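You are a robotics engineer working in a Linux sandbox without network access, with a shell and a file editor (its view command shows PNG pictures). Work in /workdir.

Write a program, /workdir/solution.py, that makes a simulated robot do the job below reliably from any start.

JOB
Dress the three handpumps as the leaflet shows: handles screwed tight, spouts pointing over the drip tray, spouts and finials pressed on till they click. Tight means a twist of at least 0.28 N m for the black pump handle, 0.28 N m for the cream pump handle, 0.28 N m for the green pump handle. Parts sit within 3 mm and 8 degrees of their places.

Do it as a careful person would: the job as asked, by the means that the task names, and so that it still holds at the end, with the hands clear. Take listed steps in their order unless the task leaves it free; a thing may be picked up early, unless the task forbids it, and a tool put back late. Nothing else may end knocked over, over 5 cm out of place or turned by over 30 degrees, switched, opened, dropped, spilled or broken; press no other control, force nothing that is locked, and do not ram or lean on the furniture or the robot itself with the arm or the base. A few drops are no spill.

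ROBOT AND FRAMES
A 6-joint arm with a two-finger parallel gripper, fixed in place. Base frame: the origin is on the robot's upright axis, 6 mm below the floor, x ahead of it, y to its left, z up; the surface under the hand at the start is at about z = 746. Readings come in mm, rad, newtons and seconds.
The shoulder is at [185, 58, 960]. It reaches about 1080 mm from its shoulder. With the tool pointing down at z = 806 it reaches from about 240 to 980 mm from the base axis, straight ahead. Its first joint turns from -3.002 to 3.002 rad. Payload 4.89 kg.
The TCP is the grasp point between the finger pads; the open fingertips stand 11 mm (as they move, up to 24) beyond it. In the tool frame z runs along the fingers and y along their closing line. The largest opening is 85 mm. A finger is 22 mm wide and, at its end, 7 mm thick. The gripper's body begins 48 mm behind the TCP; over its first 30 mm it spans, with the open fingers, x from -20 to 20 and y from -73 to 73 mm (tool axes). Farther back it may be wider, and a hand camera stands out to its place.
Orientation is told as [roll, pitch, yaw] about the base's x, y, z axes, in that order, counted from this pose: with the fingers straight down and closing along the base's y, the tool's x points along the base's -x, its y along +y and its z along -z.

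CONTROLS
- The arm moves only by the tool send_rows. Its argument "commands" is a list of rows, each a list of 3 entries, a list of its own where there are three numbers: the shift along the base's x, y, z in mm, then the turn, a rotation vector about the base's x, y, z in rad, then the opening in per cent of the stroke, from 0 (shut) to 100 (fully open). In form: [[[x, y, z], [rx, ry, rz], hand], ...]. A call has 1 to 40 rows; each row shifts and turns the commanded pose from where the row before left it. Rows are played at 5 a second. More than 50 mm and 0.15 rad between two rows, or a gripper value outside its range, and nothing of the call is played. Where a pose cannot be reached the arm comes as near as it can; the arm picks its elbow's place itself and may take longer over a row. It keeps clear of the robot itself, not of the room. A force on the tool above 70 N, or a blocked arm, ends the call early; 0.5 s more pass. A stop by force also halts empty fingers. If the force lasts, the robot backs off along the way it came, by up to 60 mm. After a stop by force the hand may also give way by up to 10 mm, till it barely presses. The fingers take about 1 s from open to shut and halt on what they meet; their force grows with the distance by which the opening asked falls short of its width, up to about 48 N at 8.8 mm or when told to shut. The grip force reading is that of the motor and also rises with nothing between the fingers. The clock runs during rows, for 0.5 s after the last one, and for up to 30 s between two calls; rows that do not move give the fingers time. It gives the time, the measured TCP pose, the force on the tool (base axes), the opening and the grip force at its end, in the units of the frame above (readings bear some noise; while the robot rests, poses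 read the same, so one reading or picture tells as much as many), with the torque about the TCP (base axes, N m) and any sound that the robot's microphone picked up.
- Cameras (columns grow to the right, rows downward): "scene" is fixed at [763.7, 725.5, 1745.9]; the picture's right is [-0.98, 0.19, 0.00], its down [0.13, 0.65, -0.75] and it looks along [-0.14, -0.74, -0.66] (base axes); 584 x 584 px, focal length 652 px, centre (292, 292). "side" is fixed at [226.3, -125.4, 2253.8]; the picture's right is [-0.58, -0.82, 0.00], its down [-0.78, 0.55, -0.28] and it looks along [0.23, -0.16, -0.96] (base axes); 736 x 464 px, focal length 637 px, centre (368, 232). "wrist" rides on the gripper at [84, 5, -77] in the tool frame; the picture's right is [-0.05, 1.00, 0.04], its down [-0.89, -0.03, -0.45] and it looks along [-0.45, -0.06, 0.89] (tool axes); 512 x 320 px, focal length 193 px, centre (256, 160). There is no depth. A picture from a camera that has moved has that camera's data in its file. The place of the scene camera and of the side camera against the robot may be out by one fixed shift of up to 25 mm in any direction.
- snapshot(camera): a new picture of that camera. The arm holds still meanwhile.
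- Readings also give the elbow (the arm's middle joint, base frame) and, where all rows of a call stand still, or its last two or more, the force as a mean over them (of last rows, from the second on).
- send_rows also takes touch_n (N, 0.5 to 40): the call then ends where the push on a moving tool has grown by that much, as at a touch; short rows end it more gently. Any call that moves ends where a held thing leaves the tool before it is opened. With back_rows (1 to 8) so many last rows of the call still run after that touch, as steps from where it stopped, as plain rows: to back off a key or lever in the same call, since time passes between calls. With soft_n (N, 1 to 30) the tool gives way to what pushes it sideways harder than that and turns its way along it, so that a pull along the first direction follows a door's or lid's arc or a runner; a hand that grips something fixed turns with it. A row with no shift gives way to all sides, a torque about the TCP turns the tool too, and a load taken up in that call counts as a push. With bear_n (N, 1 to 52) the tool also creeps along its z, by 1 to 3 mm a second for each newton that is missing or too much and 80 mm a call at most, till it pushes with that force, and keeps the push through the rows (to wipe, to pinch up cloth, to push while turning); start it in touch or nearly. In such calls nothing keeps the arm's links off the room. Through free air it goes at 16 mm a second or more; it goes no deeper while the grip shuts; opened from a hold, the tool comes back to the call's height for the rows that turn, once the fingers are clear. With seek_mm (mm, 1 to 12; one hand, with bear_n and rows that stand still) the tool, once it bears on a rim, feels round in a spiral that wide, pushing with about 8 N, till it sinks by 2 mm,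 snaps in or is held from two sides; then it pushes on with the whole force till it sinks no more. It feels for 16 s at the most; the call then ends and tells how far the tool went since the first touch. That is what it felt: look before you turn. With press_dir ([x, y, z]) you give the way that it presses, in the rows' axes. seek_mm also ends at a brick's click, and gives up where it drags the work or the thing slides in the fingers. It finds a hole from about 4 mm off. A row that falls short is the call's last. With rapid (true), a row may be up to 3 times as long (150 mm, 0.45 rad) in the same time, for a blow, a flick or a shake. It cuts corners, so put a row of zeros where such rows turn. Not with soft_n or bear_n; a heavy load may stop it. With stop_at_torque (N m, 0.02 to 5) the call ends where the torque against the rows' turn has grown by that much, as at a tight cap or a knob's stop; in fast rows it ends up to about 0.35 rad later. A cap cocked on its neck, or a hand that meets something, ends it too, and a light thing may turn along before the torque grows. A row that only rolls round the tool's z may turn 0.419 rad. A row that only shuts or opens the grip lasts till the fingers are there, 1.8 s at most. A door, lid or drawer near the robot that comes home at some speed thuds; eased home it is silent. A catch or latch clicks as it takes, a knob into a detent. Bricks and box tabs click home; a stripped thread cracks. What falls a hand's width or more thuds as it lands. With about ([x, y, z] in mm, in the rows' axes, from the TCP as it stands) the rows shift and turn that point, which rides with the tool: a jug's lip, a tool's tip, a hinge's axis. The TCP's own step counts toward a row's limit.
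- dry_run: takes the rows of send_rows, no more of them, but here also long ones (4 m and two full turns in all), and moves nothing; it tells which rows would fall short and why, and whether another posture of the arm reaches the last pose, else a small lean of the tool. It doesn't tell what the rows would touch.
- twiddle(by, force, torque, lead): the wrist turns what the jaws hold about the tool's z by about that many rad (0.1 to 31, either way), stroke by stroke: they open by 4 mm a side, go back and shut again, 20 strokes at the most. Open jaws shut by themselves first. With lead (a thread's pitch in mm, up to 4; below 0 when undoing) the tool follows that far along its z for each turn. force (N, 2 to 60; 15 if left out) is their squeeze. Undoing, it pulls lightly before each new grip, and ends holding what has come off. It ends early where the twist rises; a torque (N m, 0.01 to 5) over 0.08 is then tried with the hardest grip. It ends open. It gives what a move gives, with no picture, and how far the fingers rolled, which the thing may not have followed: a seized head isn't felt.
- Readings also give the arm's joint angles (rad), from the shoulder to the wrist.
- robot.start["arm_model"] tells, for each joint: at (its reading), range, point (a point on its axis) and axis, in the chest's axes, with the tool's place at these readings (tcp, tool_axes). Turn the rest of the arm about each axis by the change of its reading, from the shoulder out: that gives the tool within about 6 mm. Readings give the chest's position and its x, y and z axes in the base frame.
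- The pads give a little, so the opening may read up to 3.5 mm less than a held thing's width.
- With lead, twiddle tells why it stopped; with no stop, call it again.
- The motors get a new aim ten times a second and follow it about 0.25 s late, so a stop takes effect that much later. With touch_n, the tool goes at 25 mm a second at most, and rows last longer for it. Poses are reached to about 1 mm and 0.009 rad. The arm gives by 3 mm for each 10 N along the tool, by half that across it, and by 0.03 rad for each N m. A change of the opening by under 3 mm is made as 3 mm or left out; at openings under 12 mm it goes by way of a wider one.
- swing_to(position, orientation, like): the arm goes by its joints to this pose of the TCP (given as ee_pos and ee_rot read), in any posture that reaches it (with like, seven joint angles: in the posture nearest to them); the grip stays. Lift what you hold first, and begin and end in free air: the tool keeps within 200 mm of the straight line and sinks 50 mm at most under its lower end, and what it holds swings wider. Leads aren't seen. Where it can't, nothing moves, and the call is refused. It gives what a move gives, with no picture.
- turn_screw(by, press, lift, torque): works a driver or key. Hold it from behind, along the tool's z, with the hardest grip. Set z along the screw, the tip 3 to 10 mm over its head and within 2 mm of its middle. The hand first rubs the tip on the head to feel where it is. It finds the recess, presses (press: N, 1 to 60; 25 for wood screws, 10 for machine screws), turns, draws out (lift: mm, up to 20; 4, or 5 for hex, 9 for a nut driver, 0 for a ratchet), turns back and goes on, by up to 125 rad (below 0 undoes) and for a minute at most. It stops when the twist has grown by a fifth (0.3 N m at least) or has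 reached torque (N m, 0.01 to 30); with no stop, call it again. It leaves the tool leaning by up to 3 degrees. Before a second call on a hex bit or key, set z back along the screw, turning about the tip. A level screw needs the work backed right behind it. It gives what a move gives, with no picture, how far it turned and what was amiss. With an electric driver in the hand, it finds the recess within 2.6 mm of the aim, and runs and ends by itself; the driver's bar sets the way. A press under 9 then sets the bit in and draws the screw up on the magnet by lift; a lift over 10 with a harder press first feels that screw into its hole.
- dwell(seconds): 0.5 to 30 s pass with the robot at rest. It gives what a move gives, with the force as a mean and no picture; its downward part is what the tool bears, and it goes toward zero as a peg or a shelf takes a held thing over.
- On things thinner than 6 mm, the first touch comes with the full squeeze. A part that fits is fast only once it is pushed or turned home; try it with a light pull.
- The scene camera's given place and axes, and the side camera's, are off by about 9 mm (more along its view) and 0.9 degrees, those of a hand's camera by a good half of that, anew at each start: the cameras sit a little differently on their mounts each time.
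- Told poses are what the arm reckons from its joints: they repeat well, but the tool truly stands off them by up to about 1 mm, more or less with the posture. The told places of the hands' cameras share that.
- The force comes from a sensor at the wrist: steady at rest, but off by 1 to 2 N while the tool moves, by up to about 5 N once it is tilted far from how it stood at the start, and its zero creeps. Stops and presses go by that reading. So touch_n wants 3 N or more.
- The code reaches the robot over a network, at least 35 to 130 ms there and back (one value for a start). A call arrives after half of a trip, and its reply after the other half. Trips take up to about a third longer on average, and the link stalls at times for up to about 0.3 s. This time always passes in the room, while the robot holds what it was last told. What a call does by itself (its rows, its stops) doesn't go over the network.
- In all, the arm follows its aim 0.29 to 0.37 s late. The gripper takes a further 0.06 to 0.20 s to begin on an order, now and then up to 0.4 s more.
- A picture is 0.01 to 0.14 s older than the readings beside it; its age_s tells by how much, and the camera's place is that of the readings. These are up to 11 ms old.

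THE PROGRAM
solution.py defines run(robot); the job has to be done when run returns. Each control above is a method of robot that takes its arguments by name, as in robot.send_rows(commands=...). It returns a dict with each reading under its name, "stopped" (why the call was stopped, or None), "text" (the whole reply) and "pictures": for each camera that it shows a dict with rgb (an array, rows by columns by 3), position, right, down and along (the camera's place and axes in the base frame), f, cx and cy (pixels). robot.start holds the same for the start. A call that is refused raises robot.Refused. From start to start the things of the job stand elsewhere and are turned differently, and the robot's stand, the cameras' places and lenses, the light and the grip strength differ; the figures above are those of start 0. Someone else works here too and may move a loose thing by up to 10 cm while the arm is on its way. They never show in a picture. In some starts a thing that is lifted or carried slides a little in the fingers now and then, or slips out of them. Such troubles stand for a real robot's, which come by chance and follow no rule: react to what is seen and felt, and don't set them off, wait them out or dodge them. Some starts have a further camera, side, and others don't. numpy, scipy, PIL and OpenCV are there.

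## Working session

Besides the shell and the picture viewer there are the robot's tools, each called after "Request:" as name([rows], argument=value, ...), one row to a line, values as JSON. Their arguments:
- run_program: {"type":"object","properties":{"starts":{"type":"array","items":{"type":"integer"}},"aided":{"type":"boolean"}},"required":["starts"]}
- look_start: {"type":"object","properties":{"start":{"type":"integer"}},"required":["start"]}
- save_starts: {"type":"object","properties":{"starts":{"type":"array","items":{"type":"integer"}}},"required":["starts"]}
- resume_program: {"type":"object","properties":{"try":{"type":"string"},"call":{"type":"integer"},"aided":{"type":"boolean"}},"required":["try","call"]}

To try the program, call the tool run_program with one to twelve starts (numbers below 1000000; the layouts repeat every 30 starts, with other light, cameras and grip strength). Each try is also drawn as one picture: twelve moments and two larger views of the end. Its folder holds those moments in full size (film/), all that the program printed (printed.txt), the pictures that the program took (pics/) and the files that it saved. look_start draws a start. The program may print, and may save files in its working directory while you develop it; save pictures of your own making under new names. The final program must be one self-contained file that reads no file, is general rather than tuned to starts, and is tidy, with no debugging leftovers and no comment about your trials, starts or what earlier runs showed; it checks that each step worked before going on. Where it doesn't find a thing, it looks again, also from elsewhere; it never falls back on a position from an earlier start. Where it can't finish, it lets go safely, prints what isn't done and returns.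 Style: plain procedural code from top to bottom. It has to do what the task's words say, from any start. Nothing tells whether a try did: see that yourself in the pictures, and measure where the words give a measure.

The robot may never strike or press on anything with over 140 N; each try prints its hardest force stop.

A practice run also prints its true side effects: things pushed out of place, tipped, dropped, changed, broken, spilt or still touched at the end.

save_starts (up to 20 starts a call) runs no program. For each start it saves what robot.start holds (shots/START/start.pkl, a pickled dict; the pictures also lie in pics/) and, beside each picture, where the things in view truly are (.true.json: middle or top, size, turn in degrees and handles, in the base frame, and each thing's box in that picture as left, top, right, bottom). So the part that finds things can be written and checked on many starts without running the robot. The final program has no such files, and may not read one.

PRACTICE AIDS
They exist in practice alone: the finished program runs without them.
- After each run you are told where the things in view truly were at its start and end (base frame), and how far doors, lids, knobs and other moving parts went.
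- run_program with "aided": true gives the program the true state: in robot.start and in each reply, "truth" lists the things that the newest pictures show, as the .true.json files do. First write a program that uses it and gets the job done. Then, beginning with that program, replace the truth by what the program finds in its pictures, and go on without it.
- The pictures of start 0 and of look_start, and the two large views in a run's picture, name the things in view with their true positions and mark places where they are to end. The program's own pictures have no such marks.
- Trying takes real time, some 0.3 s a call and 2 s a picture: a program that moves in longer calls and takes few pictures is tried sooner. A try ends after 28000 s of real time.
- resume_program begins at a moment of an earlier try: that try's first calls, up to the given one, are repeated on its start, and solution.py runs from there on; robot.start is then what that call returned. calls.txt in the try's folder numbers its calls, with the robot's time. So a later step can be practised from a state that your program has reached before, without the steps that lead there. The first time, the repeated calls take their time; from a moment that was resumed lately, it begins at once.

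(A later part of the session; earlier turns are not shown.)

```bash
cd /workdir && cat src/d_arm.py src/e_travel.py; cat lg.py ls.sh mk.sh
```

```text
# ---------------------------------------------------------------- the arm and the hand

ARM = dict(robot=None, tool=None, aim=None, width=85.0, opening=85.0, force=None, clicked=False, held=None, grip=None, leave=None)


def require(condition, trouble):
    if not condition:
        raise RuntimeError(trouble)


def learn_arm(robot):
    model, chest = robot.start["arm_model"], np.array(robot.start["chest position"])
    p, side = np.array(model["point"]), np.array(model["axis"][1])
    flat = p - np.outer(p @ side, side)
    ARM.update(robot=robot, base=chest + p[0], side=(p[5] - p[0]) @ side, limits=np.delete(model["range"], 2, 0),
               upper=np.linalg.norm(flat[3] - flat[1]), fore=np.linalg.norm(flat[4] - flat[3]),
               crank=abs((p[6] - p[5]) @ model["axis"][5]), hand=(model["tcp"] - p[5]) @ model["axis"][6])
    note(robot.start)
    ARM["camera"] = inverse(ARM["tool"]) @ make_view(robot.start["pictures"]["wrist"])["told"]


def radius_of(points):
    return np.linalg.norm(points[..., :2] - ARM["base"][:2], axis=-1)


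def posture(tool):
    """The joint angles for a pose, how much more the arm could stretch, and points from the flange to the elbow."""
    z = tool[:3, 2]
    wrist = tool[:3, 3] - ARM["hand"] * z - ARM["base"]
    pan = heading(wrist) - np.arcsin(min(ARM["side"] / np.hypot(wrist[0], wrist[1]), 1))
    out, side = np.array([np.cos(pan), np.sin(pan), 0]), np.array([-np.sin(pan), np.cos(pan), 0])
    crank = unit(Z * (z @ out) - out * z[2])
    end = wrist - ARM["crank"] * crank
    a, b, span = ARM["upper"], ARM["fore"], np.hypot(end @ out, end[2])
    bend = np.arccos(np.clip((span ** 2 - a ** 2 - b ** 2) / (2 * a * b), -1, 1))
    lift = np.arctan2(end @ out, end[2]) - np.arctan2(b * np.sin(bend), a + b * np.cos(bend))
    angles = np.array([pan, lift, bend, lift + bend + np.arctan2(crank[2], crank @ out), np.arccos(np.clip(z @ side, -1, 1)),
                       np.arctan2(crank @ tool[:3, 1], -crank @ tool[:3, 0])])
    elbow = a * (np.sin(lift) * out + np.cos(lift) * Z)
    links = [wrist + 92 * z, wrist, end - 15 * crank, end - (ARM["side"] - 7) * side, elbow + 7 * side, elbow + 140 * side]
    return angles, a + b - span, ARM["base"] + links


def reachable(tool, spare=1.0):
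    """Whether the arm gets to a pose, with this share of the usual margins to its limits and to its own body."""
    angles, stretch, links = posture(tool)
    margins = np.r_[angles - ARM["limits"][:, 0], ARM["limits"][:, 1] - angles, 1.97 - abs(angles[0]), angles[3] - 0.4,
                    1.32 - abs(angles[4] - np.pi / 2), stretch / 100, (radius_of(links[1]) - 220) / 200]
    return margins.min() > 0.02 + 0.08 * spare


def fingertip(width):
    """How far the fingertips stand beyond the TCP."""
    return 24 - 13.2 * (max(width - 8, 0) / 77) ** 2.4


def hand_boxes(width):
    """The half of the hand at y > 0: rows of middle, half sizes and turn about x, in the tool frame."""
    h, tip = width / 2, fingertip(width)
    rows = [(0, h + 3.5, tip - 19, 11, 3.5, 19, 0), (0, h + 10, tip - 22, 7.5, 3, 16, 0)]
    joints = np.array([(13, -77), (h + 6.5, tip - 44), (h + 25, tip - 46), (min(55 + h / 3, 62), -62 - 0.56 * h)])
    for a, b, half in zip(joints, joints[1:], (19.5, 14, 14)):
        rows.append((0, *(a + b) / 2, half, np.linalg.norm(b - a) / 2 + 5, 6.5, heading(b - a)))
    return np.array(rows + [(0, 0, -75, 16, 19, 26.5, 0), (0, 0, -85, 22, 50, 16, 0), (-42, 0, -103, 12, 20, 19, 0),
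                            (83, 0, -96, 18, 16, 20, 0), (52, 0, -115, 16, 7, 12, 0)])


def hand_corners(width):
    rows = hand_boxes(width)
    signs = np.array(list(itertools.product((-1, 1), repeat=3)))
    half = np.array([r[:3] + (signs * r[3:6]) @ turn(X * r[6]).T for r in rows])
    return np.stack([half, half * [1, -1, 1]], 1)


def arm_gap(tool, cloud):
    """The gap between the arm's links and the points or the table."""
    links, gaps = posture(tool)[2], []
    for a, b, thick in zip(links, links[1:], (51, 57, 57, 74, 85)):
        high = cloud[cloud[:, 2] > min(a[2], b[2]) - thick - 10]
        t = np.clip((high - a) @ (b - a) / ((b - a) @ (b - a)), 0, 1)
        gaps.append(np.linalg.norm(high - a - np.outer(t, b - a), axis=1).min(initial=min(a[2], b[2]) - WORLD["table"]) - thick)
    return min(gaps)


def hand_gaps(tool, width, cloud):
    """The gap between each box of the hand and the points; the last entry is that of the wrist and the arm."""
    local = (cloud - tool[:3, 3]) @ tool[:3, :3]
    wrist = np.hypot(np.maximum(np.hypot(local[:, 0], local[:, 1]) - 39, 0), np.maximum(np.abs(local[:, 2] + 200) - 102, 0)).min(initial=99)
    x, y, z = local[(np.abs(local - [22, 0, -50]) < [115, 110, 115]).all(1)].astype(np.float32).T
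    cx, cy, cz, hx, hy, hz, a = hand_boxes(width).astype(np.float32).T[..., None]
    y, z = np.abs(y) - cy, z - cz
    dx, dy, dz = np.abs(x - cx) - hx, np.abs(y * np.cos(a) + z * np.sin(a)) - hy, np.abs(z * np.cos(a) - y * np.sin(a)) - hz
    gaps = (np.sqrt(np.maximum(dx, 0) ** 2 + np.maximum(dy, 0) ** 2 + np.maximum(dz, 0) ** 2)
            + np.minimum(np.maximum(np.maximum(dx, dy), dz), 0))
    return np.append(gaps.min(1, initial=35), min(wrist, arm_gap(tool, cloud)))


def hand_pose(at, facing, lean=0.0):
    """The tool pointing down, its camera looking toward a heading, and the fingers leaning that way."""
    return pose(at, turn(Z * facing) @ turn(-Y * lean) @ np.diag([-1.0, 1.0, -1.0]))


def note(reply):
    """Take in the readings of a reply."""
    tool = pose(reply["ee_pos"], Rotation.from_euler("xyz", reply["ee_rot"]).as_matrix() @ np.diag([-1.0, 1.0, -1.0]))
    ARM.update(tool=tool, aim=tool, width=reply["grip_width"], force=np.array(reply["ft_force"]))
    ARM["clicked"] |= any(sound in str(reply.get("heard")) for sound in ("snap", "click"))
    if ARM["held"] is not None:
        ARM["held"]["pose"] = tool @ ARM["grip"]
        if "left the tool" in str(reply["stopped"]) or ARM["width"] < ARM["held"]["gripped"] - 12:
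            thing, ARM["held"] = ARM["held"], None
            raise RuntimeError(f"the {name(thing)} slipped out of the fingers")
    return reply


def route(a, b, step=45):
    """Poses from a to b, one for each row, that go round the robot and keep the last joint within its range."""
    roll_a, roll_b = posture(a)[0][5], posture(b)[0][5]
    count = int(distance(a, b) / step) + 1
    while True:
        poses = [a]
        for t in np.arange(1, count + 1) / count:
            blend = a + t * (b - a)
            z = unit(blend[:3, 2])
            x = unit(np.cross(poses[-1][:3, 1], z))
            p = at_radius(pose(blend[:3, 3], np.stack([x, np.cross(z, x), z], 1)), radius_of(a[:3, 3]) * (1 - t) + radius_of(b[:3, 3]) * t)
            poses.append(rolled(p, roll_a + t * (roll_b - roll_a) - posture(p)[0][5]))
        excess = max(max(distance(p, q) / step, np.linalg.norm(turn_between(p, q)) / 0.145) for p, q in zip(poses, poses[1:]))
        if excess <= 1 or count > 200:
            return poses[1:]
        count = int(count * excess) + 1


def at_radius(p, radius):
    return shifted(p, (p[:3, 3] - ARM["base"]) * [1, 1, 0] * (radius / radius_of(p[:3, 3]) - 1))


def play(poses, **options):
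    """Send the tool through the poses. Gives the reason if it was stopped."""
    for k in range(0, len(poses), 40):
        chain = [ARM["aim"]] + poses[k:k + 40]
        rows = [[(q[:3, 3] - p[:3, 3]).round(3).tolist(), turn_between(p, q).round(5).tolist(), float(min(ARM["opening"] / 0.85, 100))]
                for p, q in zip(chain, chain[1:])]
        reply = note(ARM["robot"].send_rows(commands=rows, **options))
        if reply["stopped"] or "bear_n" in options:
            return reply["stopped"]
        leant = "leant on" in reply["text"] and chain[-1][2, 3] < chain[0][2, 3] - 1
        if not leant and distance(ARM["tool"], chain[-1]) > 6 + 0.6 * np.linalg.norm(ARM["force"]):
            return "fell short"
        ARM["aim"] = chain[-1]
        if leant:
            return "the arm touched something"
    return None


def move(target, step, **options):
    return play(route(ARM["aim"], target, step) + [target] * (1 if step < 20 else 4), **options)


def trim(target):
    """In free air, take out what is left between the measured pose and the target."""
    for _ in range(2):
        ARM["aim"] = ARM["tool"]
        if np.hypot(*(ARM["tool"] - target)[:2, 3]) > 0.6 or distance(ARM["tool"], target) > 1:
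            move(target, 5, touch_n=6)


def jaws(opening):
    ARM["opening"] = opening
    play([ARM["aim"]] * 2)


def snap():
    """A picture from the hand's camera, with the fingers masked."""
    view = make_view(ARM["robot"].snapshot(camera="wrist")["pictures"]["wrist"])
    mask = np.zeros(view["free"].shape, np.uint8)
    for corners in hand_corners(ARM["width"])[:5].reshape(-1, 8, 3):
        pixels = project(view, carry(ARM["tool"], corners))[0]
        cv2.fillConvexPoly(mask, cv2.convexHull(pixels.round().astype(np.int32)), 1)
    view["free"][cv2.dilate(mask, np.ones((7, 7))) > 0] = 0
    return view


# ---------------------------------------------------------------- travelling over the table

def cells(points):
    return tuple(np.clip(points[:, :2] / 5 + 260, 0, 519).astype(int).T)


def scenery(things):
    """The things' surface points, and a map of the heights at which they are safely passed over."""
    cloud = np.vstack([np.zeros((0, 3))] + [skin(thing) for thing in things])
    relief = np.full((520, 520), WORLD["table"] + 65)
    np.maximum.at(relief, cells(cloud), cloud[:, 2])
    return dict(cloud=cloud, relief=25 + cv2.dilate(relief, cv2.getStructuringElement(cv2.MORPH_ELLIPSE, (13, 13))))


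def hand_points(width):
    """Points on the hand and the wrist, in the tool frame."""
    corners = hand_corners(width).reshape(-1, 8, 3)
    wrist = lathe(None, [(39, -98)])[1][::3]
    return np.vstack([*corners, *(corners[:, [0, 1, 4, 5]] + corners[:, [2, 3, 6, 7]]) / 2, wrist])


def overhead(tool, points, scene):
    """The pose raised till the arm, and these points that ride with the tool, clear everything below them."""
    for _ in range(2):
        links = posture(tool)[2]
        spine = np.vstack([np.linspace(a, b, n) for a, b, n in zip(links, links[1:], (3, 3, 4, 9, 4))])
        body = np.vstack([carry(tool, points)] + [spine + 45 * side - 60 * Z for side in (X, -X, Y, -Y)])
        tool = shifted(tool, Z * max((scene["relief"][cells(body)] - body[:, 2]).max(), 0))
    return tool


def flight(start, target, points, scene):
    """A way over everything to above the target, by a detour if need be; None if it is out of reach."""
    if not reachable(overhead(target, points, scene), 0):
        return None
    a, b = (at_height(p, min(start[2, 3], target[2, 3])) for p in (start, target))
    outs, ins = ([[]] + [[at_radius(turned(p, Z * swing, ARM["base"]), radius)] for swing in (0, 0.25, -0.25, 0.5, -0.5)
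                         for radius in (640, 480, 800)] for p in (a, b))
    for i, k in sorted(itertools.product(range(len(outs)), repeat=2), key=lambda pair: sum(pair) + 2 * min(pair)):
        stops = [a, *outs[i], *ins[k], b]
        poses = [a] + [p for leg in zip(stops, stops[1:]) for p in route(*leg, 32)]
        needs = np.array([start[2, 3]] + [overhead(p, points, scene)[2, 3] for p in poses[1:-1] + [target]])
        ridge = np.minimum(np.maximum.accumulate(needs), np.maximum.accumulate(needs[::-1])[::-1])
        apart = np.abs(np.subtract.outer(np.arange(len(poses)), np.arange(len(poses))))
        poses = [at_height(p, h) for p, h in zip(poses, (ridge - 34 * np.maximum(apart - 1, 0)).max(1))]
        if all(reachable(p, 0) for p in poses):
            return route(start, poses[0], 30) + poses + route(poses[-1], at_height(target, needs[-1]), 30)
    return None


def travel(target, opening):
    """Bring the hand and its load above the target; the fingers go to this opening on the way. Tells whether there is a way."""
    points = [hand_points(ARM["width"]), hand_points(opening)]
    if ARM["held"] is not None:
        points.append(carry(inverse(ARM["tool"]), thinned(skin(ARM["held"]), 300)))
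    points, scene = np.vstack(points), scenery(neighbours(ARM["held"]))
    start = overhead(ARM["aim"], points, scene)
    while not reachable(start, 0) and start[2, 3] > ARM["aim"][2, 3]:
        start = shifted(start, -5 * Z)
    stopped = start[2, 3] > ARM["aim"][2, 3] + 5 and play(route(ARM["aim"], start, 25))
    poses = None if stopped else flight(ARM["aim"], target, points, scene)
    if poses:
        ARM["opening"] = opening
        stopped = play(poses + poses[-1:] * 4)
    require(not stopped, f"the arm did not get through ({stopped})")
    return poses is not None


def picture_of(at, facing, lean, span):
    """Look at a place from this side, lean and distance. Gives a list of one picture, or of none if that is out of reach."""
    tool = hand_pose((0, 0, 0), facing, lean * DEG)
    tool = shifted(tool, at - carry(tool @ ARM["camera"], span * unit(Z - 0.15 * Y)))
    return [snap()] if travel(at_radius(tool, np.clip(radius_of(tool[:3, 3]), 380, 760)), 85) else []
"""lg.py RUN_start [a b] : troubles in a log with context, or the raw lines of calls a..b"""
import sys,re,glob
for d in sorted(glob.glob('/workdir/runs/'+sys.argv[1])):
    L=open(d+'/log.txt').read().splitlines();sq=lambda l:re.sub(r' +',' ',l).replace("'","")[:210]
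    if len(sys.argv)>3:
        for l in L:
            if l[:4].strip().isdigit() and int(sys.argv[2])<=int(l[:4])<=int(sys.argv[3]): print(sq(l))
        continue
    print('==',d.split('/')[-1]);n=int(sys.argv[2]) if len(sys.argv)>2 else 2;plan=''
    for i,l in enumerate(L):
        if 'PLAN' in l: plan=l
        if 'PRINT' in l:
            print('  >',sq(plan))
            for m in L[max(i-n,0):i+1]: print(sq(m))
        if 'REVIEW [(' in l or 'ASIDE' in l or 'SLID' in l: print(sq(l))
grep -hE "PLAN|REVIEW|PRINT|FILL|INSERTED|SLID|snap|INSPECT" /workdir/runs/$1/log.txt | sed "s/  */ /g;s/'//g" | cut -c1-${2:-150}
cd /workdir; (cat src/[a-w]_*.py; echo; echo "RESUME=${1:-None}"; cat dev.py; echo "$2") > solution.py; python3 -c "import ast;ast.parse(open('solution.py').read())"
```

```bash
cd /workdir && ls runs | tail -8; ls runs/028_start80; grep -n "PRINT" runs/028_start80/log.txt | cut -c1-200 | tail -60
```

```text
024_start53
025_start41
026_start41
027_start41
028_start61
028_start66
028_start78
028_start80
calls.txt
end.pkl
fills.pkl
film
film.png
log.txt
pics
printed.txt
shots.pkl
solution.py
start.pkl
survey.pkl
53:  64  163.7 PRINT Trouble: INJECTED drop of grid 54 mm 4 deg.
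93: 101  266.2 PRINT Trouble: the red clip is not where it was.
108: 116  324.2 PRINT Trouble: the spout is not where it was.
136: 147  414.0 PRINT Trouble: INJECTED drop of spout 54 mm 8 deg.
265: 270  773.4 PRINT Trouble: INJECTED drop of collar 69 mm 16 deg.
283: 288  830.9 PRINT Trouble: INJECTED drop of collar 47 mm 23 deg.
380: 375 1059.4 PRINT Trouble: INJECTED drop of red clip 68 mm 16 deg.
398: 393 1101.8 PRINT Trouble: INJECTED drop of red clip 30 mm 28 deg.
416: 411 1138.9 PRINT Trouble: INJECTED drop of red clip 42 mm 11 deg.
497: 487 1326.1 PRINT Trouble: the yellow clip is not where it was.
539: 526 1407.3 PRINT Trouble: INJECTED drop of ferrule 34 mm 15 deg.
648: 627 1654.7 PRINT Trouble: INJECTED drop of black handle 46 mm 3 deg.
838: 806 2167.2 PRINT Trouble: INJECTED drop of finial 64 mm 0 deg.
856: 824 2209.9 PRINT Trouble: INJECTED drop of finial 50 mm 0 deg.
878: 850 2270.4 PRINT Trouble: INJECTED drop of finial 52 mm 10 deg.
956: 924 2431.9 PRINT Trouble: the finial did not click.
975: 944 2471.9 PRINT Trouble: the finial did not click.
993: 963 2510.8 PRINT Trouble: the finial did not click.
1012: 983 2550.8 PRINT Trouble: the finial did not click.
1032:1004 2592.0 PRINT Trouble: the finial did not click.
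1052:1025 2633.0 PRINT Trouble: the finial did not click.
1071:1045 2673.5 PRINT Trouble: the finial did not click.
1089:1064 2712.6 PRINT Trouble: the finial did not click.
1107:1083 2751.5 PRINT Trouble: the finial did not click.
1124:1101 2789.3 PRINT Trouble: the finial did not click.
1130:1108 2809.2 PRINT Not done: finial, finial.
```

```bash
cd /workdir && python3 lg.py 028_start80 850 945 | cut -c1-190
```

```text
 850 2270.4 . (2, array([0., 0., 0.])) p [755.9, 167.5, 811.1] F [-0.4, 0.2, -1.1] T [-0.02, -0.04, 0.02] w 33.6 
 850 2270.4 PRINT Trouble: INJECTED drop of finial 52 mm 10 deg.
 851 2272.0 . (2, array([0., 0., 0.])) p [755.9, 167.6, 811.1] F [-0.4, 0.4, -1.0] T [-0.04, -0.05, 0.03] w 43.7 
 852 2273.9 . (6, array([ 0., 0., 45.])) p [756.0, 167.2, 855.4] F [0.5, -0.1, -0.7] T [0.01, 0.06, 0.03] w 43.7 
 853 2274.8 . (1, array([ 0. , 0. , 11.4])) p [755.7, 167.2, 866.4] F [0.6, 0.7, -1.1] T [-0.09, 0.08, 0.04] w 43.7 
 854 2280.4 . (20, array([ -8.6, -24.4, 144.6])) p [747.2, 142.3, 1011.3] F [0.9, 0.7, -0.2] T [-0.09, 0.1, 0.04] w 84.9 
 856 2284.8 . (18, array([-10.3, 9.4, 0.3])) p [737.1, 152.5, 1011.8] F [0.7, 0.2, -0.3] T [-0.04, 0.09, 0.03] w 84.9 
 858 2289.2 . (18, array([22.3, 41.7, -0.3])) p [759.8, 194.2, 1011.3] F [0.1, -1.0, -0.5] T [0.09, 0.03, 0.06] w 84.9 
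 859 2289.2 REVIEW [(finial, [581.0, 90.0, 742.0], 0.56), (finial, [619.0, 66.0, 742.0], 0.52)]
 859 2289.2 PLAN finial seat c1 12/12 hold (0, 0, 8) open 43/41 r 817 cpu 4
 860 2303.1 . (36, array([ 108.9, -74.5, -166.2])) p [868.1, 119.2, 845.5] F [-0.3, 0.2, -0.7] T [-0.05, -0.03, 0.06] w 42.8 
 861 2303.1 check finial moved(tool) [ 3.2 -0.3 -0.7] [-0. -0. 0.] edge 0.72 paint 0.94 TRUE-est(tool) [ 0.8 -0.9 -0.1] tilt 0/0 yaw -63
 862 2307.9 . (20, array([ 2.1, 2.5, -86.4])) {touch_n: 6} p [869.9, 122.2, 758.6] F [-0.5, -0.1, -0.2] T [-0.02, -0.08, 0.07] w 42.8 
 863 2307.9 check finial moved(tool) [ 0.1 0.1 -0. ] [ 0. -0. 0.] edge 0.81 paint 0.84 TRUE-est(tool) [ 0.7 -0.9 -0.1] tilt 0/0 yaw -63
 864 2309.1 . (2, array([ 0.5, -0.1, -0. ])) {touch_n: 6} p [870.8, 122.0, 759.0] F [-0.5, -0.2, -0.8] T [-0.01, -0.07, 0.06] w 42.8 
 865 2310.9 . (2, array([0., 0., 0.])) p [870.9, 122.1, 759.1] F [0.0, 0.0, -0.2] T [-0.03, -0.01, 0.05] w 25.3 
 866 2313.2 . (8, array([ 0., 0., 30.])) p [870.8, 122.3, 789.3] F [0.2, -0.1, -1.8] T [-0.02, 0.05, 0.03] w 25.3 
 867 2314.5 . (3, array([ 0. , 0. , 60.1])) p [870.8, 122.0, 848.8] F [-0.1, -0.4, -1.1] T [0.04, -0.02, 0.04] w 25.3 
 868 2323.3 . (40, array([-194. , -179. , 225.5])) p [676.5, -57.2, 1074.9] F [0.4, 0.4, -0.9] T [-0.06, 0.03, 0.04] w 25.3 
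 869 2324.2 . (1, array([0., 0., 0.])) p [676.6, -57.2, 1074.8] F [0.3, 0.6, -0.5] T [-0.08, 0.0, 0.04] w 25.3 
 870 2324.2 inhand finial moved(tool) [0. 0. 0.] [0. 0. 0.] edge 0.74 paint 0.88 TRUE-est(tool) [-0.6 -0.4 -0.1] tilt 0/0 yaw -63
 871 2326.1 . (5, array([ 0., 0., -18.])) {touch_n: 5} p [676.7, -57.3, 1057.3] F [0.3, 1.1, -1.2] T [-0.13, 0.01, 0.08] w 25.3 
 872 2326.1 inhand finial moved(tool) [ 0. -0. -0.] [ 0. -0. 0.] edge 0.72 paint 0.87 TRUE-est(tool) [-0.6 -0.4 0.4] tilt 0/0 yaw -63
 873 2327.3 . (2, array([ 0.1, 0.3, -0.7])) {touch_n: 5} p [676.8, -57.3, 1055.9] F [-0.1, 0.6, -0.9] T [-0.08, -0.04, 0.05] w 25.3 
 874 2329.7 . (12, array([ 0. , 0. , -25.1])) {touch_n: 4} p [676.9, -57.1, 1041.0] F [0.7, 0.7, 0.6] T [-0.13, -0.01, 0.05] w 25.3 stopped in row 9: the force on the tool changed by as much
 874 2329.7 INSERTED finial [ 0. -0. 1.2] [ 0.1 0.1 -0.1]
 875 2331.0 . (3, array([ 0.1, 0.1, -5. ])) p [677.0, -57.2, 1040.9] F [-0.4, 1.1, 11.5] T [-0.1, 0.03, 0.04] w 25.3 
 876 2332.3 . (3, array([-0. , 0.1, -5. ])) p [677.1, -57.0, 1040.8] F [-0.2, 0.1, 22.8] T [-0.12, 0.03, 0.05] w 25.3 
 877 2333.7 . (3, array([-0., 0., -5.])) p [677.3, -56.9, 1040.7] F [-1.5, 0.3, 33.8] T [-0.03, 0.08, 0.04] w 25.3 
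 878 2335.0 . (3, array([-0.2, 0. , -5. ])) p [677.1, -56.9, 1039.8] F [-3.8, 3.1, 42.7] T [-0.02, 0.2, 0.05] w 25.3 snap 
 879 2336.7 . (5, array([ 0.4, -0.1, 18.8])) p [677.1, -56.9, 1039.8] F [0.7, 0.4, 0.7] T [-0.11, -0.01, 0.04] w 25.3 
 880 2338.3 . (2, array([0., 0., 0.])) p [677.1, -56.8, 1039.8] F [0.3, 0.8, 0.6] T [-0.14, -0.01, 0.04] w 41.6 
 881 2340.2 . (6, array([ 0., 0., 45.])) p [676.9, -56.7, 1084.8] F [0.5, 1.1, -1.1] T [-0.14, 0.04, 0.03] w 42.1 
 882 2340.2 stayed finial moved(tool) [0. 0. 0.] [0. 0. 0.] edge 0.82 paint 0.90 TRUE-est(tool) [ 0. -0.9 -0.3] tilt 0/0 yaw -63
 882 2340.2 FILL finial (0, 0, 273.4)
 882 2340.2 PLAN finial seat c11 39-/60 hold (0, 0, 8) open 43/41 r 563 cpu 4
 883 2345.0 . (1, array([0. , 0. , 5.8])) p [677.1, -56.5, 1090.5] F [-0.1, 1.0, -1.0] T [-0.13, -0.03, 0.04] w 42.1 
 884 2349.3 . (18, array([ -58.4, 127.6, -245.4])) p [618.3, 70.7, 845.2] F [0.2, -2.0, -0.4] T [0.16, 0.06, 0.1] w 41.6 
 885 2349.3 check finial moved(tool) [ 1.1 -0.8 -3. ] [-1.1 0.8 1.8] edge 0.69 paint 0.89 TRUE-est(tool) [-1.7 -0.2 1. ] tilt 98/100 yaw -17
 886 2354.0 . (19, array([ 0.7, 1.4, -83.8])) {touch_n: 6} p [619.7, 72.6, 760.7] F [-0.8, -2.2, -0.2] T [0.2, -0.05, 0.19] w 41.6 
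 887 2354.0 check finial moved(tool) [-0.6 -0.2 -0.4] [-0.3 -3.1 0.5] edge 0.71 paint 0.87 TRUE-est(tool) [-1.1 0. 1.4] tilt 98/97 yaw -16
 888 2355.2 . (2, array([-0. , -0.7, 0.9])) {touch_n: 6} p [619.6, 72.2, 762.1] F [-0.2, -2.0, -0.1] T [0.22, 0.02, 0.11] w 41.6 
 889 2356.9 . (2, array([0., 0., 0.])) p [619.6, 72.3, 762.2] F [-0.2, -2.0, 0.1] T [0.2, 0.03, 0.1] w 25.3 
 890 2359.3 . (8, array([ 0., 0., 30.])) p [619.6, 71.9, 792.0] F [-0.1, -1.6, -2.0] T [0.06, 0.03, 0.09] w 25.3 
 891 2360.6 . (3, array([ 0. , 0. , 58.7])) p [619.6, 71.9, 851.1] F [-0.1, -1.4, -1.2] T [0.1, 0.03, 0.09] w 25.3 
 892 2368.4 . (35, array([ 67.9, -228.1, 217.4])) p [687.6, -156.3, 1068.7] F [-1.2, -1.3, -0.1] T [0.16, -0.18, 0.07] w 25.3 
 893 2368.4 inhand finial moved(tool) [0. 0. 0.] [0. 0. 0.] edge 0.73 paint 0.83 TRUE-est(tool) [0.4 0.1 0.3] tilt 3/0 yaw 64
 894 2370.4 . (6, array([ 0. , 0. , -22.4])) {touch_n: 5} p [687.5, -156.7, 1045.7] F [-1.8, -1.5, -1.1] T [0.09, -0.16, 0.12] w 25.3 
 895 2371.5 . (2, array([-0. , 0.8, 0.1])) {touch_n: 6} p [687.5, -155.7, 1045.8] F [-1.4, -1.1, -0.7] T [0.09, -0.17, 0.11] w 25.3 
 896 2371.5 inhand finial moved(tool) [-0. -0. -0.] [-0. -0. -0.] edge 0.69 paint 0.82 TRUE-est(tool) [ 0.2 -0.8 0.6] tilt 4/0 yaw 64
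 897 2372.8 . (2, array([-0. , -0.2, 0.1])) {touch_n: 5} p [687.5, -155.7, 1045.5] F [-1.7, -2.0, -0.4] T [0.18, -0.2, 0.07] w 25.3 
 898 2374.5 . (12, array([ 0. , 0. , -25.7])) {touch_n: 4} p [687.7, -155.6, 1037.0] F [-0.8, -2.0, -0.5] T [0.22, -0.2, 0.0] w 25.3 stopped in row 6: the force on the tool changed by as muc
 899 2392.5 . (5, array([0., 0., 0.])) {bear_n: 8, seek_mm: 3, press_dir: [0, 0, -1]} p [688.8, -155.4, 1030.4] F [-5.7, 4.7, 6.9] T [0.26, 0.0, -0.11] w 25.3 
 900 2393.6 . (6, array([ 0., 0., -11.])) {touch_n: 4} p [688.8, -155.4, 1030.4] F [-4.2, 2.4, 2.3] T [0.21, -0.12, -0.05] w 25.3 stopped in row 3: the force on the tool changed by as much a
 900 2393.6 INSERTED finial [0.9 0.2 2. ] [-0.7 1.9 0.7]
 901 2394.9 . (3, array([-0.5, 0.3, -5. ])) p [688.5, -155.3, 1030.3] F [-2.6, 3.4, 13.9] T [0.13, 0.03, -0.06] w 25.3 
 902 2396.2 . (3, array([-0.3, 0.4, -5. ])) p [688.4, -155.1, 1029.9] F [-3.2, 3.5, 27.3] T [-0.04, 0.14, -0.02] w 25.3 
 903 2397.6 . (3, array([-0.4, 0.4, -5. ])) p [688.3, -154.7, 1029.6] F [-2.7, 1.8, 40.9] T [-0.3, 0.25, 0.06] w 25.3 
 904 2398.9 . (3, array([-0.3, 0.2, -5. ])) p [688.3, -154.6, 1029.4] F [-2.8, 1.2, 52.0] T [-0.4, 0.4, 0.03] w 25.3 
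 905 2400.3 . (3, array([-0.3, 0.1, -3.3])) p [688.4, -154.8, 1028.9] F [-3.8, 1.0, 60.9] T [-0.54, 0.34, 0.1] w 25.3 
 906 2402.2 . (6, array([ 1.5, -0.9, 21.8])) p [688.3, -155.0, 1029.1] F [-6.2, 5.8, 1.3] T [0.26, -0.11, -0.07] w 25.3 
 907 2404.2 . (2, array([0., 0., 0.])) p [688.3, -155.0, 1029.2] F [-1.8, -1.3, 0.1] T [0.11, -0.16, 0.13] w 41.2 snap 
 908 2406.1 . (6, array([ 0., 0., 45.])) p [688.9, -157.4, 1073.8] F [-1.7, -1.4, -0.1] T [0.09, -0.16, 0.09] w 41.2 
 909 2406.1 stayed finial moved(tool) [0. 0. 0.] [0. 0. 0.] edge 0.71 paint 0.89 TRUE-est(tool) [ 1.2 0.4 -0.7] tilt 0/0 yaw 65
 910 2407.1 . (1, array([ 0. , 0. , 13.5])) p [688.9, -157.1, 1087.4] F [-0.9, -1.5, -0.1] T [0.11, -0.09, 0.01] w 41.2 
 911 2412.7 . (24, array([-13.5, -13.7, 3.2])) p [675.2, -171.0, 1090.6] F [0.4, 0.7, -0.8] T [-0.11, 0.04, 0.04] w 0.0 
 912 2414.4 . (5, array([ 0., 0., -15.])) {touch_n: 6} p [675.0, -171.0, 1074.9] F [0.1, -0.3, -0.4] T [0.01, 0.02, 0.04] w 0.0 
 913 2415.5 . (2, array([-0.1, 2.5, 0.7])) {touch_n: 6} p [675.1, -168.6, 1076.2] F [0.2, -0.3, -0.1] T [0.02, 0.03, 0.05] w 0.0 
 914 2417.6 . (8, array([ 0., 0., -16.])) {touch_n: 4} p [675.0, -168.8, 1065.3] F [0.5, -0.3, 0.4] T [0.02, 0.04, 0.02] w 0.0 stopped in row 7: the force on the tool changed by as much as w
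 915 2418.9 . (3, array([ 0.1, -0. , -5. ])) p [675.0, -168.7, 1065.1] F [-0.1, 0.0, 10.3] T [0.05, 0.07, 0.04] w 0.0 
 916 2420.2 . (3, array([-0., 0., -5.])) p [675.0, -168.7, 1065.0] F [-0.9, 1.0, 20.2] T [0.02, 0.07, 0.03] w 0.0 
 917 2421.6 . (3, array([-0.1, 0.1, -5. ])) p [674.9, -168.7, 1065.0] F [-2.2, 1.3, 30.6] T [0.08, 0.04, 0.03] w 0.0 
 918 2422.9 . (3, array([-0.3, 0.2, -5. ])) p [674.8, -168.6, 1065.0] F [-1.4, -0.5, 40.9] T [0.06, 0.04, 0.05] w 0.0 
 919 2424.2 . (3, array([-0.2, -0.1, -5. ])) p [674.7, -168.6, 1064.9] F [-2.7, 0.0, 50.8] T [0.1, 0.06, 0.04] w 0.0 
 920 2425.6 . (3, array([-0.3, 0. , -3.7])) p [674.7, -168.6, 1064.9] F [-3.3, 0.3, 57.1] T [0.12, 0.09, 0.04] w 0.0 
 921 2426.7 . (2, array([-0.4, 0. , -1.8])) p [674.6, -168.6, 1064.8] F [-1.3, 1.7, 60.5] T [0.15, 0.02, 0.04] w 0.0 
 922 2428.8 . (7, array([ 0.8, -0. , 30. ])) p [674.5, -168.0, 1065.4] F [0.8, -1.6, 0.9] T [0.04, 0.06, 0.04] w 0.0 
 923 2430.0 . (2, array([0., 0., 0.])) p [674.5, -167.9, 1065.4] F [0.8, -1.0, 0.7] T [0.04, 0.08, 0.04] w 0.0 
 924 2431.9 . (6, array([ 0., 0., 45.])) p [674.3, -167.7, 1109.3] F [0.4, 0.2, -0.9] T [-0.04, 0.05, 0.01] w 0.0 
 924 2431.9 PRINT Trouble: the finial did not click.
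 925 2437.2 . (17, array([-17.3, -19.4, 15.4])) p [656.9, -187.5, 1124.5] F [0.4, 0.8, -0.8] T [-0.13, 0.03, 0.02] w 84.9 
 927 2441.7 . (18, array([-4.5, 13.3, 0.3])) p [652.6, -174.2, 1125.1] F [0.3, -0.3, -0.6] T [0.02, 0.03, 0.03] w 84.9 
 929 2446.1 . (18, array([39.7, 25.7, -0.3])) p [692.7, -148.2, 1124.6] F [-0.6, -0.6, -0.7] T [0.02, -0.07, 0.06] w 84.9 
 930 2446.1 REVIEW []
 931 2452.5 . (20, array([-17.3, -19.5, -34.5])) p [675.3, -168.0, 1090.2] F [0.8, 0.4, -0.5] T [-0.08, 0.12, 0.02] w 0.0 
 932 2454.2 . (5, array([ 0., 0., -15.])) {touch_n: 6} p [675.3, -167.9, 1075.2] F [0.2, -0.3, -0.3] T [0.03, 0.01, 0.03] w 0.0 
 933 2455.3 . (2, array([-0.1, -0.7, 0.5])) {touch_n: 6} p [675.6, -168.8, 1076.4] F [0.3, 0.3, -0.7] T [-0.08, 0.03, 0.03] w 0.0 
 934 2457.4 . (8, array([ 0., 0., -16.])) {touch_n: 4} p [675.7, -168.8, 1065.1] F [0.7, 0.5, 0.3] T [-0.09, 0.08, 0.04] w 0.0 stopped in row 7: the force on the tool changed by as much as w
 935 2458.8 . (3, array([ 0.1, 0.1, -5. ])) p [675.6, -168.8, 1064.9] F [0.0, 1.0, 10.1] T [-0.08, 0.09, 0.04] w 0.0 
 936 2460.1 . (3, array([ 0. , 0.1, -5. ])) p [675.5, -168.7, 1064.9] F [0.9, -1.0, 20.6] T [-0.1, 0.05, 0.03] w 0.0 
 937 2461.4 . (3, array([ 0.1, -0.1, -5. ])) p [675.5, -168.7, 1064.8] F [-1.7, 1.8, 30.7] T [-0.02, 0.07, 0.04] w 0.0 
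 938 2462.7 . (3, array([-0.2, 0.2, -5. ])) p [675.4, -168.7, 1064.7] F [-3.1, 2.4, 41.0] T [0.0, 0.06, 0.05] w 0.0 
 939 2464.1 . (3, array([-0.4, 0.3, -5. ])) p [675.3, -168.6, 1064.7] F [-2.7, 0.7, 50.9] T [-0.01, 0.09, 0.04] w 0.0 
 940 2465.4 . (3, array([-0.3, 0.1, -3.7])) p [675.1, -168.6, 1064.7] F [-0.5, 1.9, 56.7] T [0.02, 0.05, 0.03] w 0.0 
 941 2466.5 . (2, array([-0.1, 0.2, -1.9])) p [675.1, -168.6, 1064.6] F [-1.0, 2.1, 60.6] T [0.03, -0.01, 0.03] w 0.0 
 942 2468.9 . (8, array([ 0.2, -0.7, 30.1])) p [675.0, -168.7, 1065.0] F [3.3, 1.2, 2.5] T [-0.02, 0.04, 0.03] w 0.0 
 943 2470.0 . (2, array([0., 0., 0.])) p [675.0, -168.7, 1065.0] F [3.3, 1.1, 2.9] T [-0.02, 0.02, 0.03] w 0.0 
 944 2471.9 . (6, array([ 0., 0., 45.])) p [674.3, -169.0, 1109.0] F [0.1, 0.2, -0.9] T [-0.04, 0.0, 0.02] w 0.0 
 944 2471.9 PRINT Trouble: the finial did not click.
 945 2477.3 . (17, array([-17.6, -19.3, 15.7])) p [656.8, -188.1, 1125.1] F [0.3, -0.1, -0.2] T [0.0, 0.01, 0.01] w 84.9 
```

```bash
cd /workdir && python3 lg.py 028_start80 96 120 | cut -c1-220; echo; python3 lg.py 028_start80 484 497 | cut -c1-220; echo; grep -n "70 N\|above\|83" runs/028_start80/log.txt | grep -i "stopped" | cut -c1-300 | head
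```

```text
 96 251.9 . (1, array([ 0. , 0. , 15.1])) p [798.7, -225.7, 844.3] F [0.0, -0.3, -0.4] T [0.04, -0.01, -0.01] w 28.8 
 97 257.0 . (22, array([-301.5, -341.6, 122.3])) p [497.2, -567.2, 967.1] F [-0.3, -2.2, 0.0] T [0.24, 0.01, 0.09] w 28.8 
 98 257.0 check spout moved(tool) [0.2 0.5 1.5] [ 0.9 -0. 0.8] edge 0.70 paint 0.88 TRUE-est(tool) [ 0.7 0.2 -3. ] tilt 2/2 yaw 2
 99 265.1 . (36, array([ 0.3, -28.4, -156.4])) {touch_n: 6} p [499.4, -595.7, 809.8] F [-0.4, -1.6, 0.2] T [0.17, -0.01, 0.09] w 28.8 
 100 266.2 . (2, array([-1.8, -0.2, 0.9])) {touch_n: 6} p [497.5, -595.7, 810.6] F [-0.4, -2.5, -0.5] T [0.23, -0.01, 0.08] w 28.8 
 101 266.2 check spout moved(tool) [-0. 0.2 0. ] [0. 0. 0.3] edge 0.64 paint 0.67 TRUE-est(tool) [ 0.7 -0. -3. ] tilt 2/2 yaw 2
 101 266.2 PRINT Trouble: the red clip is not where it was.
 102 267.4 . (2, array([0., 0., 0.])) p [497.5, -595.7, 810.6] F [-0.4, -2.3, -0.2] T [0.22, -0.02, 0.09] w 28.8 
 103 269.4 . (6, array([ 1.1, 28.3, 35. ])) p [498.1, -567.4, 845.2] F [-0.6, -2.4, -0.3] T [0.22, -0.04, 0.1] w 28.8 
 104 271.1 . (5, array([ 0. , 0. , 120.3])) p [498.4, -567.4, 966.3] F [-0.4, -2.2, -0.5] T [0.18, -0.01, 0.08] w 28.8 
 105 275.2 . (17, array([ 5.5, -42.1, 61.5])) p [503.8, -609.5, 1027.5] F [1.1, -0.1, -0.2] T [0.0, 0.12, 0.02] w 85.1 
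 107 279.7 . (18, array([ 4.4, 13.3, 0.3])) p [508.6, -596.6, 1027.8] F [-0.1, -0.2, -0.7] T [0.0, -0.03, 0.01] w 85.1 
 109 284.1 . (18, array([35.9, 10.4, -0.3])) p [544.1, -586.1, 1027.3] F [-0.5, 0.0, -0.2] T [-0.02, -0.09, 0.04] w 85.1 
 110 284.1 REVIEW []
 110 284.1 PLAN spout seat c11 39/38 hold (0, 0, 38) open 28/26 r 887 cpu 19
 111 313.9 . (26, array([187.5, 24.4, -57.9])) p [731.7, -561.8, 969.7] F [-1.1, -2.0, -0.1] T [0.21, -0.11, 0.1] w 28.8 
 112 313.9 check spout moved(tool) [0.6 0.8 1.4] [ 0.1 0.1 -0.2] edge 0.65 paint 0.82 
 113 321.9 . (36, array([ -7.3, -27.8, -158.9])) {touch_n: 6} p [723.5, -589.2, 809.7] F [-1.1, -1.7, 0.0] T [0.17, -0.09, 0.12] w 28.8 
 114 323.1 . (2, array([ 1.2, -0. , 1. ])) {touch_n: 6} p [724.3, -588.5, 810.9] F [-0.7, -2.0, 0.2] T [0.22, -0.08, 0.08] w 28.8 
 115 324.2 . (2, array([ 0.4, -0.7, -0.2])) {touch_n: 6} p [725.0, -589.6, 810.0] F [-0.9, -1.8, -0.4] T [0.15, -0.09, 0.1] w 28.8 
 116 324.2 check spout moved(tool) [-0.1 0.2 -0. ] [-0.1 -0. 0.1] edge 0.65 paint 0.77 
 116 324.2 PRINT Trouble: the spout is not where it was.
 117 325.4 . (2, array([0., 0., 0.])) p [724.9, -589.6, 810.0] F [-0.7, -1.8, -0.3] T [0.17, -0.08, 0.09] w 28.8 
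 118 327.3 . (6, array([ 7.9, 27.1, 35. ])) p [733.3, -562.4, 845.2] F [-0.9, -1.8, -0.5] T [0.15, -0.09, 0.09] w 28.8 
 119 329.1 . (5, array([ 0. , 0. , 122.5])) p [733.1, -562.2, 968.0] F [-0.8, -1.6, -0.4] T [0.14, -0.09, 0.09] w 28.8 
 120 333.6 . (15, array([-229.1, -46.3, 58.1])) p [504.3, -608.3, 1025.9] F [0.9, -0.4, -0.7] T [0.07, 0.1, 0.01] w 85.1 

 484 1318.0 . (18, array([47. , 5.4, -0.3])) p [549.3, -404.8, 996.6] F [-0.5, -0.4, -0.1] T [0.01, -0.1, 0.04] w 85.1 
 485 1318.0 REVIEW []
 485 1318.0 PLAN yellow clip seat c0 0/0 hold (0, -35.5, 52) open 22/20 r 610 cpu 0
 486 1326.1 . (22, array([ -47.7, -15.9, -140.5])) p [501.5, -421.2, 856.4] F [0.4, -0.1, -1.1] T [-0.02, 0.04, 0.03] w 21.6 
 487 1326.1 check yellow clip moved(tool) [ 0. 0. -0.] [-0. 0. 0.] edge 0.04 paint 0.10 
 487 1326.1 PRINT Trouble: the yellow clip is not where it was.
 488 1330.8 . (14, array([ -1.4, -3.6, 140.5])) p [500.5, -424.4, 996.6] F [0.9, 0.4, -0.9] T [-0.07, 0.11, 0.02] w 85.1 
 490 1335.2 . (18, array([ 1.9, 13.9, 0.3])) p [503.0, -410.3, 996.4] F [0.6, -0.7, -0.4] T [0.04, 0.07, 0.04] w 85.1 
 492 1339.6 . (18, array([47. , 5.3, -0.3])) p [549.1, -404.4, 996.6] F [-0.3, -0.2, -0.5] T [-0.02, -0.04, 0.06] w 85.1 
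 493 1339.6 REVIEW [(yellow clip, [455.0, -442.0, 769.0], 0.68)]
 493 1339.6 PLAN yellow clip seat c0 0/0 hold (0, -35.5, 52) open 22/20 r 582 cpu 0
 494 1345.7 . (14, array([-117.2, -42.1, -140.5])) p [432.0, -446.5, 855.7] F [0.3, 0.2, -0.5] T [-0.03, 0.02, 0.03] w 21.6 
 495 1345.7 check yellow clip moved(tool) [-0.1 -0.1 -0. ] [-0. -0. 0.1] edge 0.81 paint 0.62 TRUE-est(tool) [-0.6 -0.9 0.1] tilt 0/0 yaw -0
 496 1349.3 . (14, array([ 0.1, 0.2, -57.4])) {touch_n: 6} p [432.1, -446.8, 798.3] F [-0.2, -0.1, -0.3] T [-0.01, -0.06, 0.04] w 21.6 
 497 1350.4 . (2, array([ 0. , -0.8, 0.2])) {touch_n: 6} p [432.1, -446.7, 798.3] F [0.0, 0.6, -0.5] T [-0.11, -0.04, 0.04] w 21.6 

79:  91  231.9     . (6, array([  0. ,   0. , -10.1])) {'touch_n': 4} p [800.5, -228.6, 783.9] F [-0.6, 0.5, 1.5] T [-0.29, -0.07, 0.0] w 14.0 stopped in row 3: the force on the tool changed by as much as was asked; th   
678: 657 1726.6     . (5, array([0., 0., 0.])) {'bear_n': 8, 'seek_mm': 3, 'press_dir': [0, 0, -1]} p [682.6, -79.2, 979.1] F [0.2, -1.3, -0.5] T [-0.23, -0.14, 0.01] w 37.5 stopped in row 5: the force on the tool passed its limit at 83 N (the readi   
```

```bash
cd /workdir && grep -n "fell short" runs/028_start78/log.txt | cut -c1-200; cat src/f_survey.py
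```

```text
681: 783 1935.5 PRINT Trouble: the arm did not get through (fell short).
760: 913 2265.3 PRINT Trouble: the arm did not get through (fell short).


# ---------------------------------------------------------------- surveying the table

CLIPS = ("red", "blue", "yellow")
HANDLES = ("black", "cream", "green")
SEARCH_ORDER = (["spout rack"], ["spout"], ["grid"], ["tray"], ["handle"], ["peg board"], ["clip"], ["collar"], ["ferrule", "finial"])
SURE = 0.45
TABLE = 744.0


def sweep():
    """Two rows of pictures from high above the table, taken with the hand facing opposite ways, which change each time."""
    scene = ARM["robot"].start["pictures"]["scene"]
    eye, along = np.array(scene["position"]), np.array(scene["along"])
    bearing, height = heading(eye + along * (WORLD["table"] - eye[2]) / along[2] - ARM["base"]), WORLD["table"] + 365
    rows, ways = ([], []), (-1) ** WORLD["sweeps"] * np.array([1, -1])
    WORLD["sweeps"] += 1
    for views, radius, way, count in zip(rows, (720, 500), ways, (7, 5)):
        limits = np.arcsin(ARM["side"] / radius) + [-1.78, 1.78]
        for b in np.linspace(*np.clip(bearing + way * np.array([-50, 50]) * DEG, *limits), count):
            at = [*(ARM["base"][:2] + radius * np.array([np.cos(b), np.sin(b)])), height]
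            if travel(hand_pose(at, b + way * 90 * DEG, -15 * DEG), 85):
                views.append(snap())
    return rows


def balance_white(views):
    """The fingers are a neutral grey, so they give the camera's colour cast."""
    masked = np.array([view["rgb"][views[0]["free"] == 0] for view in views])
    brightest = masked.sum(2).max(0)
    grey = masked[:, brightest < np.median(brightest)].mean((0, 1))
    WORLD["grey"] = grey / grey.mean()


def things_of(*kinds):
    return [thing for thing in WORLD["things"] if thing["kind"] in kinds]


def find_everything(out, back):
    kinds = ["plinth", "leaflet", "spout rack", "peg board", "tray", "grid"] + ["spout", "collar", "ferrule", "finial"] * 3
    WORLD["things"] = ([make_thing(kind) for kind in kinds] + [make_thing("clip", colour) for colour in CLIPS]
                       + [make_thing("handle", colour) for colour in HANDLES])
    plinth, leaflet, rack = WORLD["things"][:3]
    balance_white(out + back)
    find_plinth(plinth, out, back)
    find_leaflet(leaflet, plinth, out + back)
    chart = whole_chart(out + back)
    assign([rack], offers([rack], chart, 0), out + back, 0.25)
    if rack["pose"] is not None:
        find_spouts(things_of("spout"), rack, out + back)
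    for group in SEARCH_ORDER[2:]:
        assign(things_of(*group), offers(things_of(*group), chart, 0), out + back, 0.3)
    return WORLD["things"]


def measure_closely(plinth, views):
    """Close, slanted pictures of the plinth tell exactly how the camera sits and how high the table is."""
    at, back, close = spot(plinth, (0, 50, 50)), heading(plinth["pose"][:3, 1]), []
    for side, lean, span in ((-90, -25, 260), (-70, 30, 300), (0, 35, 270), (70, 30, 300), (90, -25, 260)):
        close += picture_of(at, back + side * DEG, lean, span)
    table = WORLD["table"]
    calibrate([plinth], views + close, (6, 5, 4, 4, 3, 3, 2, 2, 1.5, 1.5))
    for thing in neighbours(plinth):
        thing["pose"] = shifted(thing["pose"], Z * (WORLD["table"] - table))
        settle(thing, best_views(views + close, middle(thing), 6))
    feet = np.vstack([skin(thing)[:, :2] for thing in neighbours(None) if thing["kind"] != "handle"])
    WORLD["border"] = feet[ConvexHull(feet).vertices]


def missing():
    return [thing for thing in WORLD["things"] if thing["pose"] is None]


def forget_unseen(chart):
    """Check the loose things on a chart against its pictures. Those in doubt lose their places, which are given as hints."""
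    hints = []
    for thing in neighbours(None):
        inside = np.abs((middle(thing)[:2] - chart["low"]) / CELL - np.array(chart["shape"]) / 2) < np.array(chart["shape"]) / 2 - 15
        if thing["kind"] in ("plinth", "leaflet") or thing.get("mounted") or not inside.all():
            continue
        if thing.get("doubted") or support(thing, best_views(chart["views"], middle(thing), 5)) < 0.4:
            hints.append(dict(thing, prior=1.25 if thing["score"] > SURE else 1.05))
            WORLD["ghosts"] += [middle(thing)] * int(thing["score"] <= SURE)
            thing.update(pose=None, doubted=False)
    return hints


def search(charts, hints, least):
    """Search for the missing things at the hinted places, on a chart and, lying aslant, on a second chart if there is one."""
    views, (plinth, rack) = charts[0]["views"], things_of("plinth", "spout rack")
    for group in SEARCH_ORDER:
        things = [thing for thing in missing() if thing["kind"] in group]
        guesses = hints + [guess for k, chart in enumerate(charts) for guess in offers(things, chart, k + 1)]
        for foot in spout_holes(plinth, rack) if things and "spout" in group else []:
            guesses.append(dict(things[0], pose=standing_spout(things[0], foot, views)[1], prior=1.1))
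        assign(things, guesses, views, least)


def look_again(thing, seats):
    """Look for a thing from several sides where it was last known, then from more sides, then all over the table."""
    hints, views, nearby = [dict(seat, prior=1.25) for seat in seats if "part" not in seat][:1], [], []
    if thing["pose"] is not None:
        thing["last"] = np.r_[middle(thing)[:2], (middle(thing)[2] + WORLD["table"]) / 2]
    for looks in (((-90, -10), (0, 0), (90, -10)), ((135, 10), (45, 20), (-45, 20), (-135, 10))) if "last" in thing else ():
        for side, lean in looks:
            views += picture_of(thing["last"], heading(thing["last"] - ARM["base"]) + side * DEG, lean, 340)
        if views:
            nearby = [chart_round(views[:], thing["last"], 240)]
            hints += forget_unseen(nearby[0])
            search(nearby, hints, SURE)
            if not missing():
                return
    chart = whole_chart(views + sum(sweep(), []))
    hints += forget_unseen(chart)
    search([chart], hints, SURE)
    search([chart] + nearby, hints, 0.3)
    thing["doubted"] = False


def read_leaflet(leaflet, view):
    """The order of the clips and of the handles in the leaflet's drawing of the finished pumps, with how clearly it shows."""
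    marks, readings = np.array([(-28, -13), (-1, -19), (25, -24), (-25, 19), (2, 15), (29, 10)]), []
    middles = np.mgrid[-75:12, 55:80].reshape(2, -1).T
    for scale in (0.92, 1, 1.08):
        across, up = (scale * marks[:, None] + middles).transpose(2, 0, 1)
        pixels = project(view, spot(leaflet, np.dstack([across, 0.498 * up, 0.867 * up])))[0]
        rgb, seen = sample(view["rgb"], pixels), sample(view["free"], pixels)
        alike = {colour: [cv2.blur(row.reshape(-1, 25), (5, 3)) for row in seen * likeness(rgb, colour)] for colour in CLIPS + HANDLES}
        readings += [(np.mean([alike[colour][k] for k, colour in enumerate(clips + handles)], axis=0).max(), clips, handles)
                     for clips in itertools.permutations(CLIPS) for handles in itertools.permutations(HANDLES)]
    return max(readings)


def list_seats(plinth, clips, handles):
    """The parts as they are to sit on the plinth, in the leaflet's order."""
    places = [("tray", None, (0, 121.1, 6)), ("grid", None, (0, 121.1, 9.5))]
    plain = (None,) * 3
    for kind, colours, y, z in (("spout", plain, 55, 30.5), ("collar", plain, 0, 28), ("clip", clips, 0, 73),
                                ("ferrule", plain, 0, 89.5), ("handle", handles, 0, 118.5), ("finial", plain, 0, 273.4)):
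        places += [(kind, colour, (x, y, z)) for colour, x in zip(colours, PUMPS)]
    return [dict(make_thing(kind, colour, pose(spot(plinth, at), plinth["pose"][:3, :3])), place=at) for kind, colour, at in places]


def survey(seats):
    """Find all things, read the leaflet and list the seats that are to be filled."""
    WORLD.update(table=TABLE, size=1.0, things=[], mount=np.eye(4))
    out, back = sweep()
    plinth, leaflet = find_everything(out, back)[:2]
    require(match(plinth, out + back) > 0.25, "the plinth was not found")
    measure_closely(plinth, out + back)
    WORLD["first views"], WORLD["first finds"] = out + back, [dict(thing) for thing in neighbours(None)]
    drawing = spot(leaflet, (-45, 50, 87))
    readings = [read_leaflet(leaflet, view) for view in out + back]
    for side, lean, span in ((0, 30, 220), (30, 20, 280), (-30, 20, 280)):
        if max(readings)[0] < 0.9:
            readings += [read_leaflet(leaflet, view) for view in picture_of(drawing, heading(leaflet["pose"][:3, 1]) + side * DEG, lean, span)]
    require(max(readings)[0] > 0.7, "the leaflet could not be read")
    if missing():
        look_again(missing()[0], [])
    seats += list_seats(plinth, *max(readings)[1:])
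```

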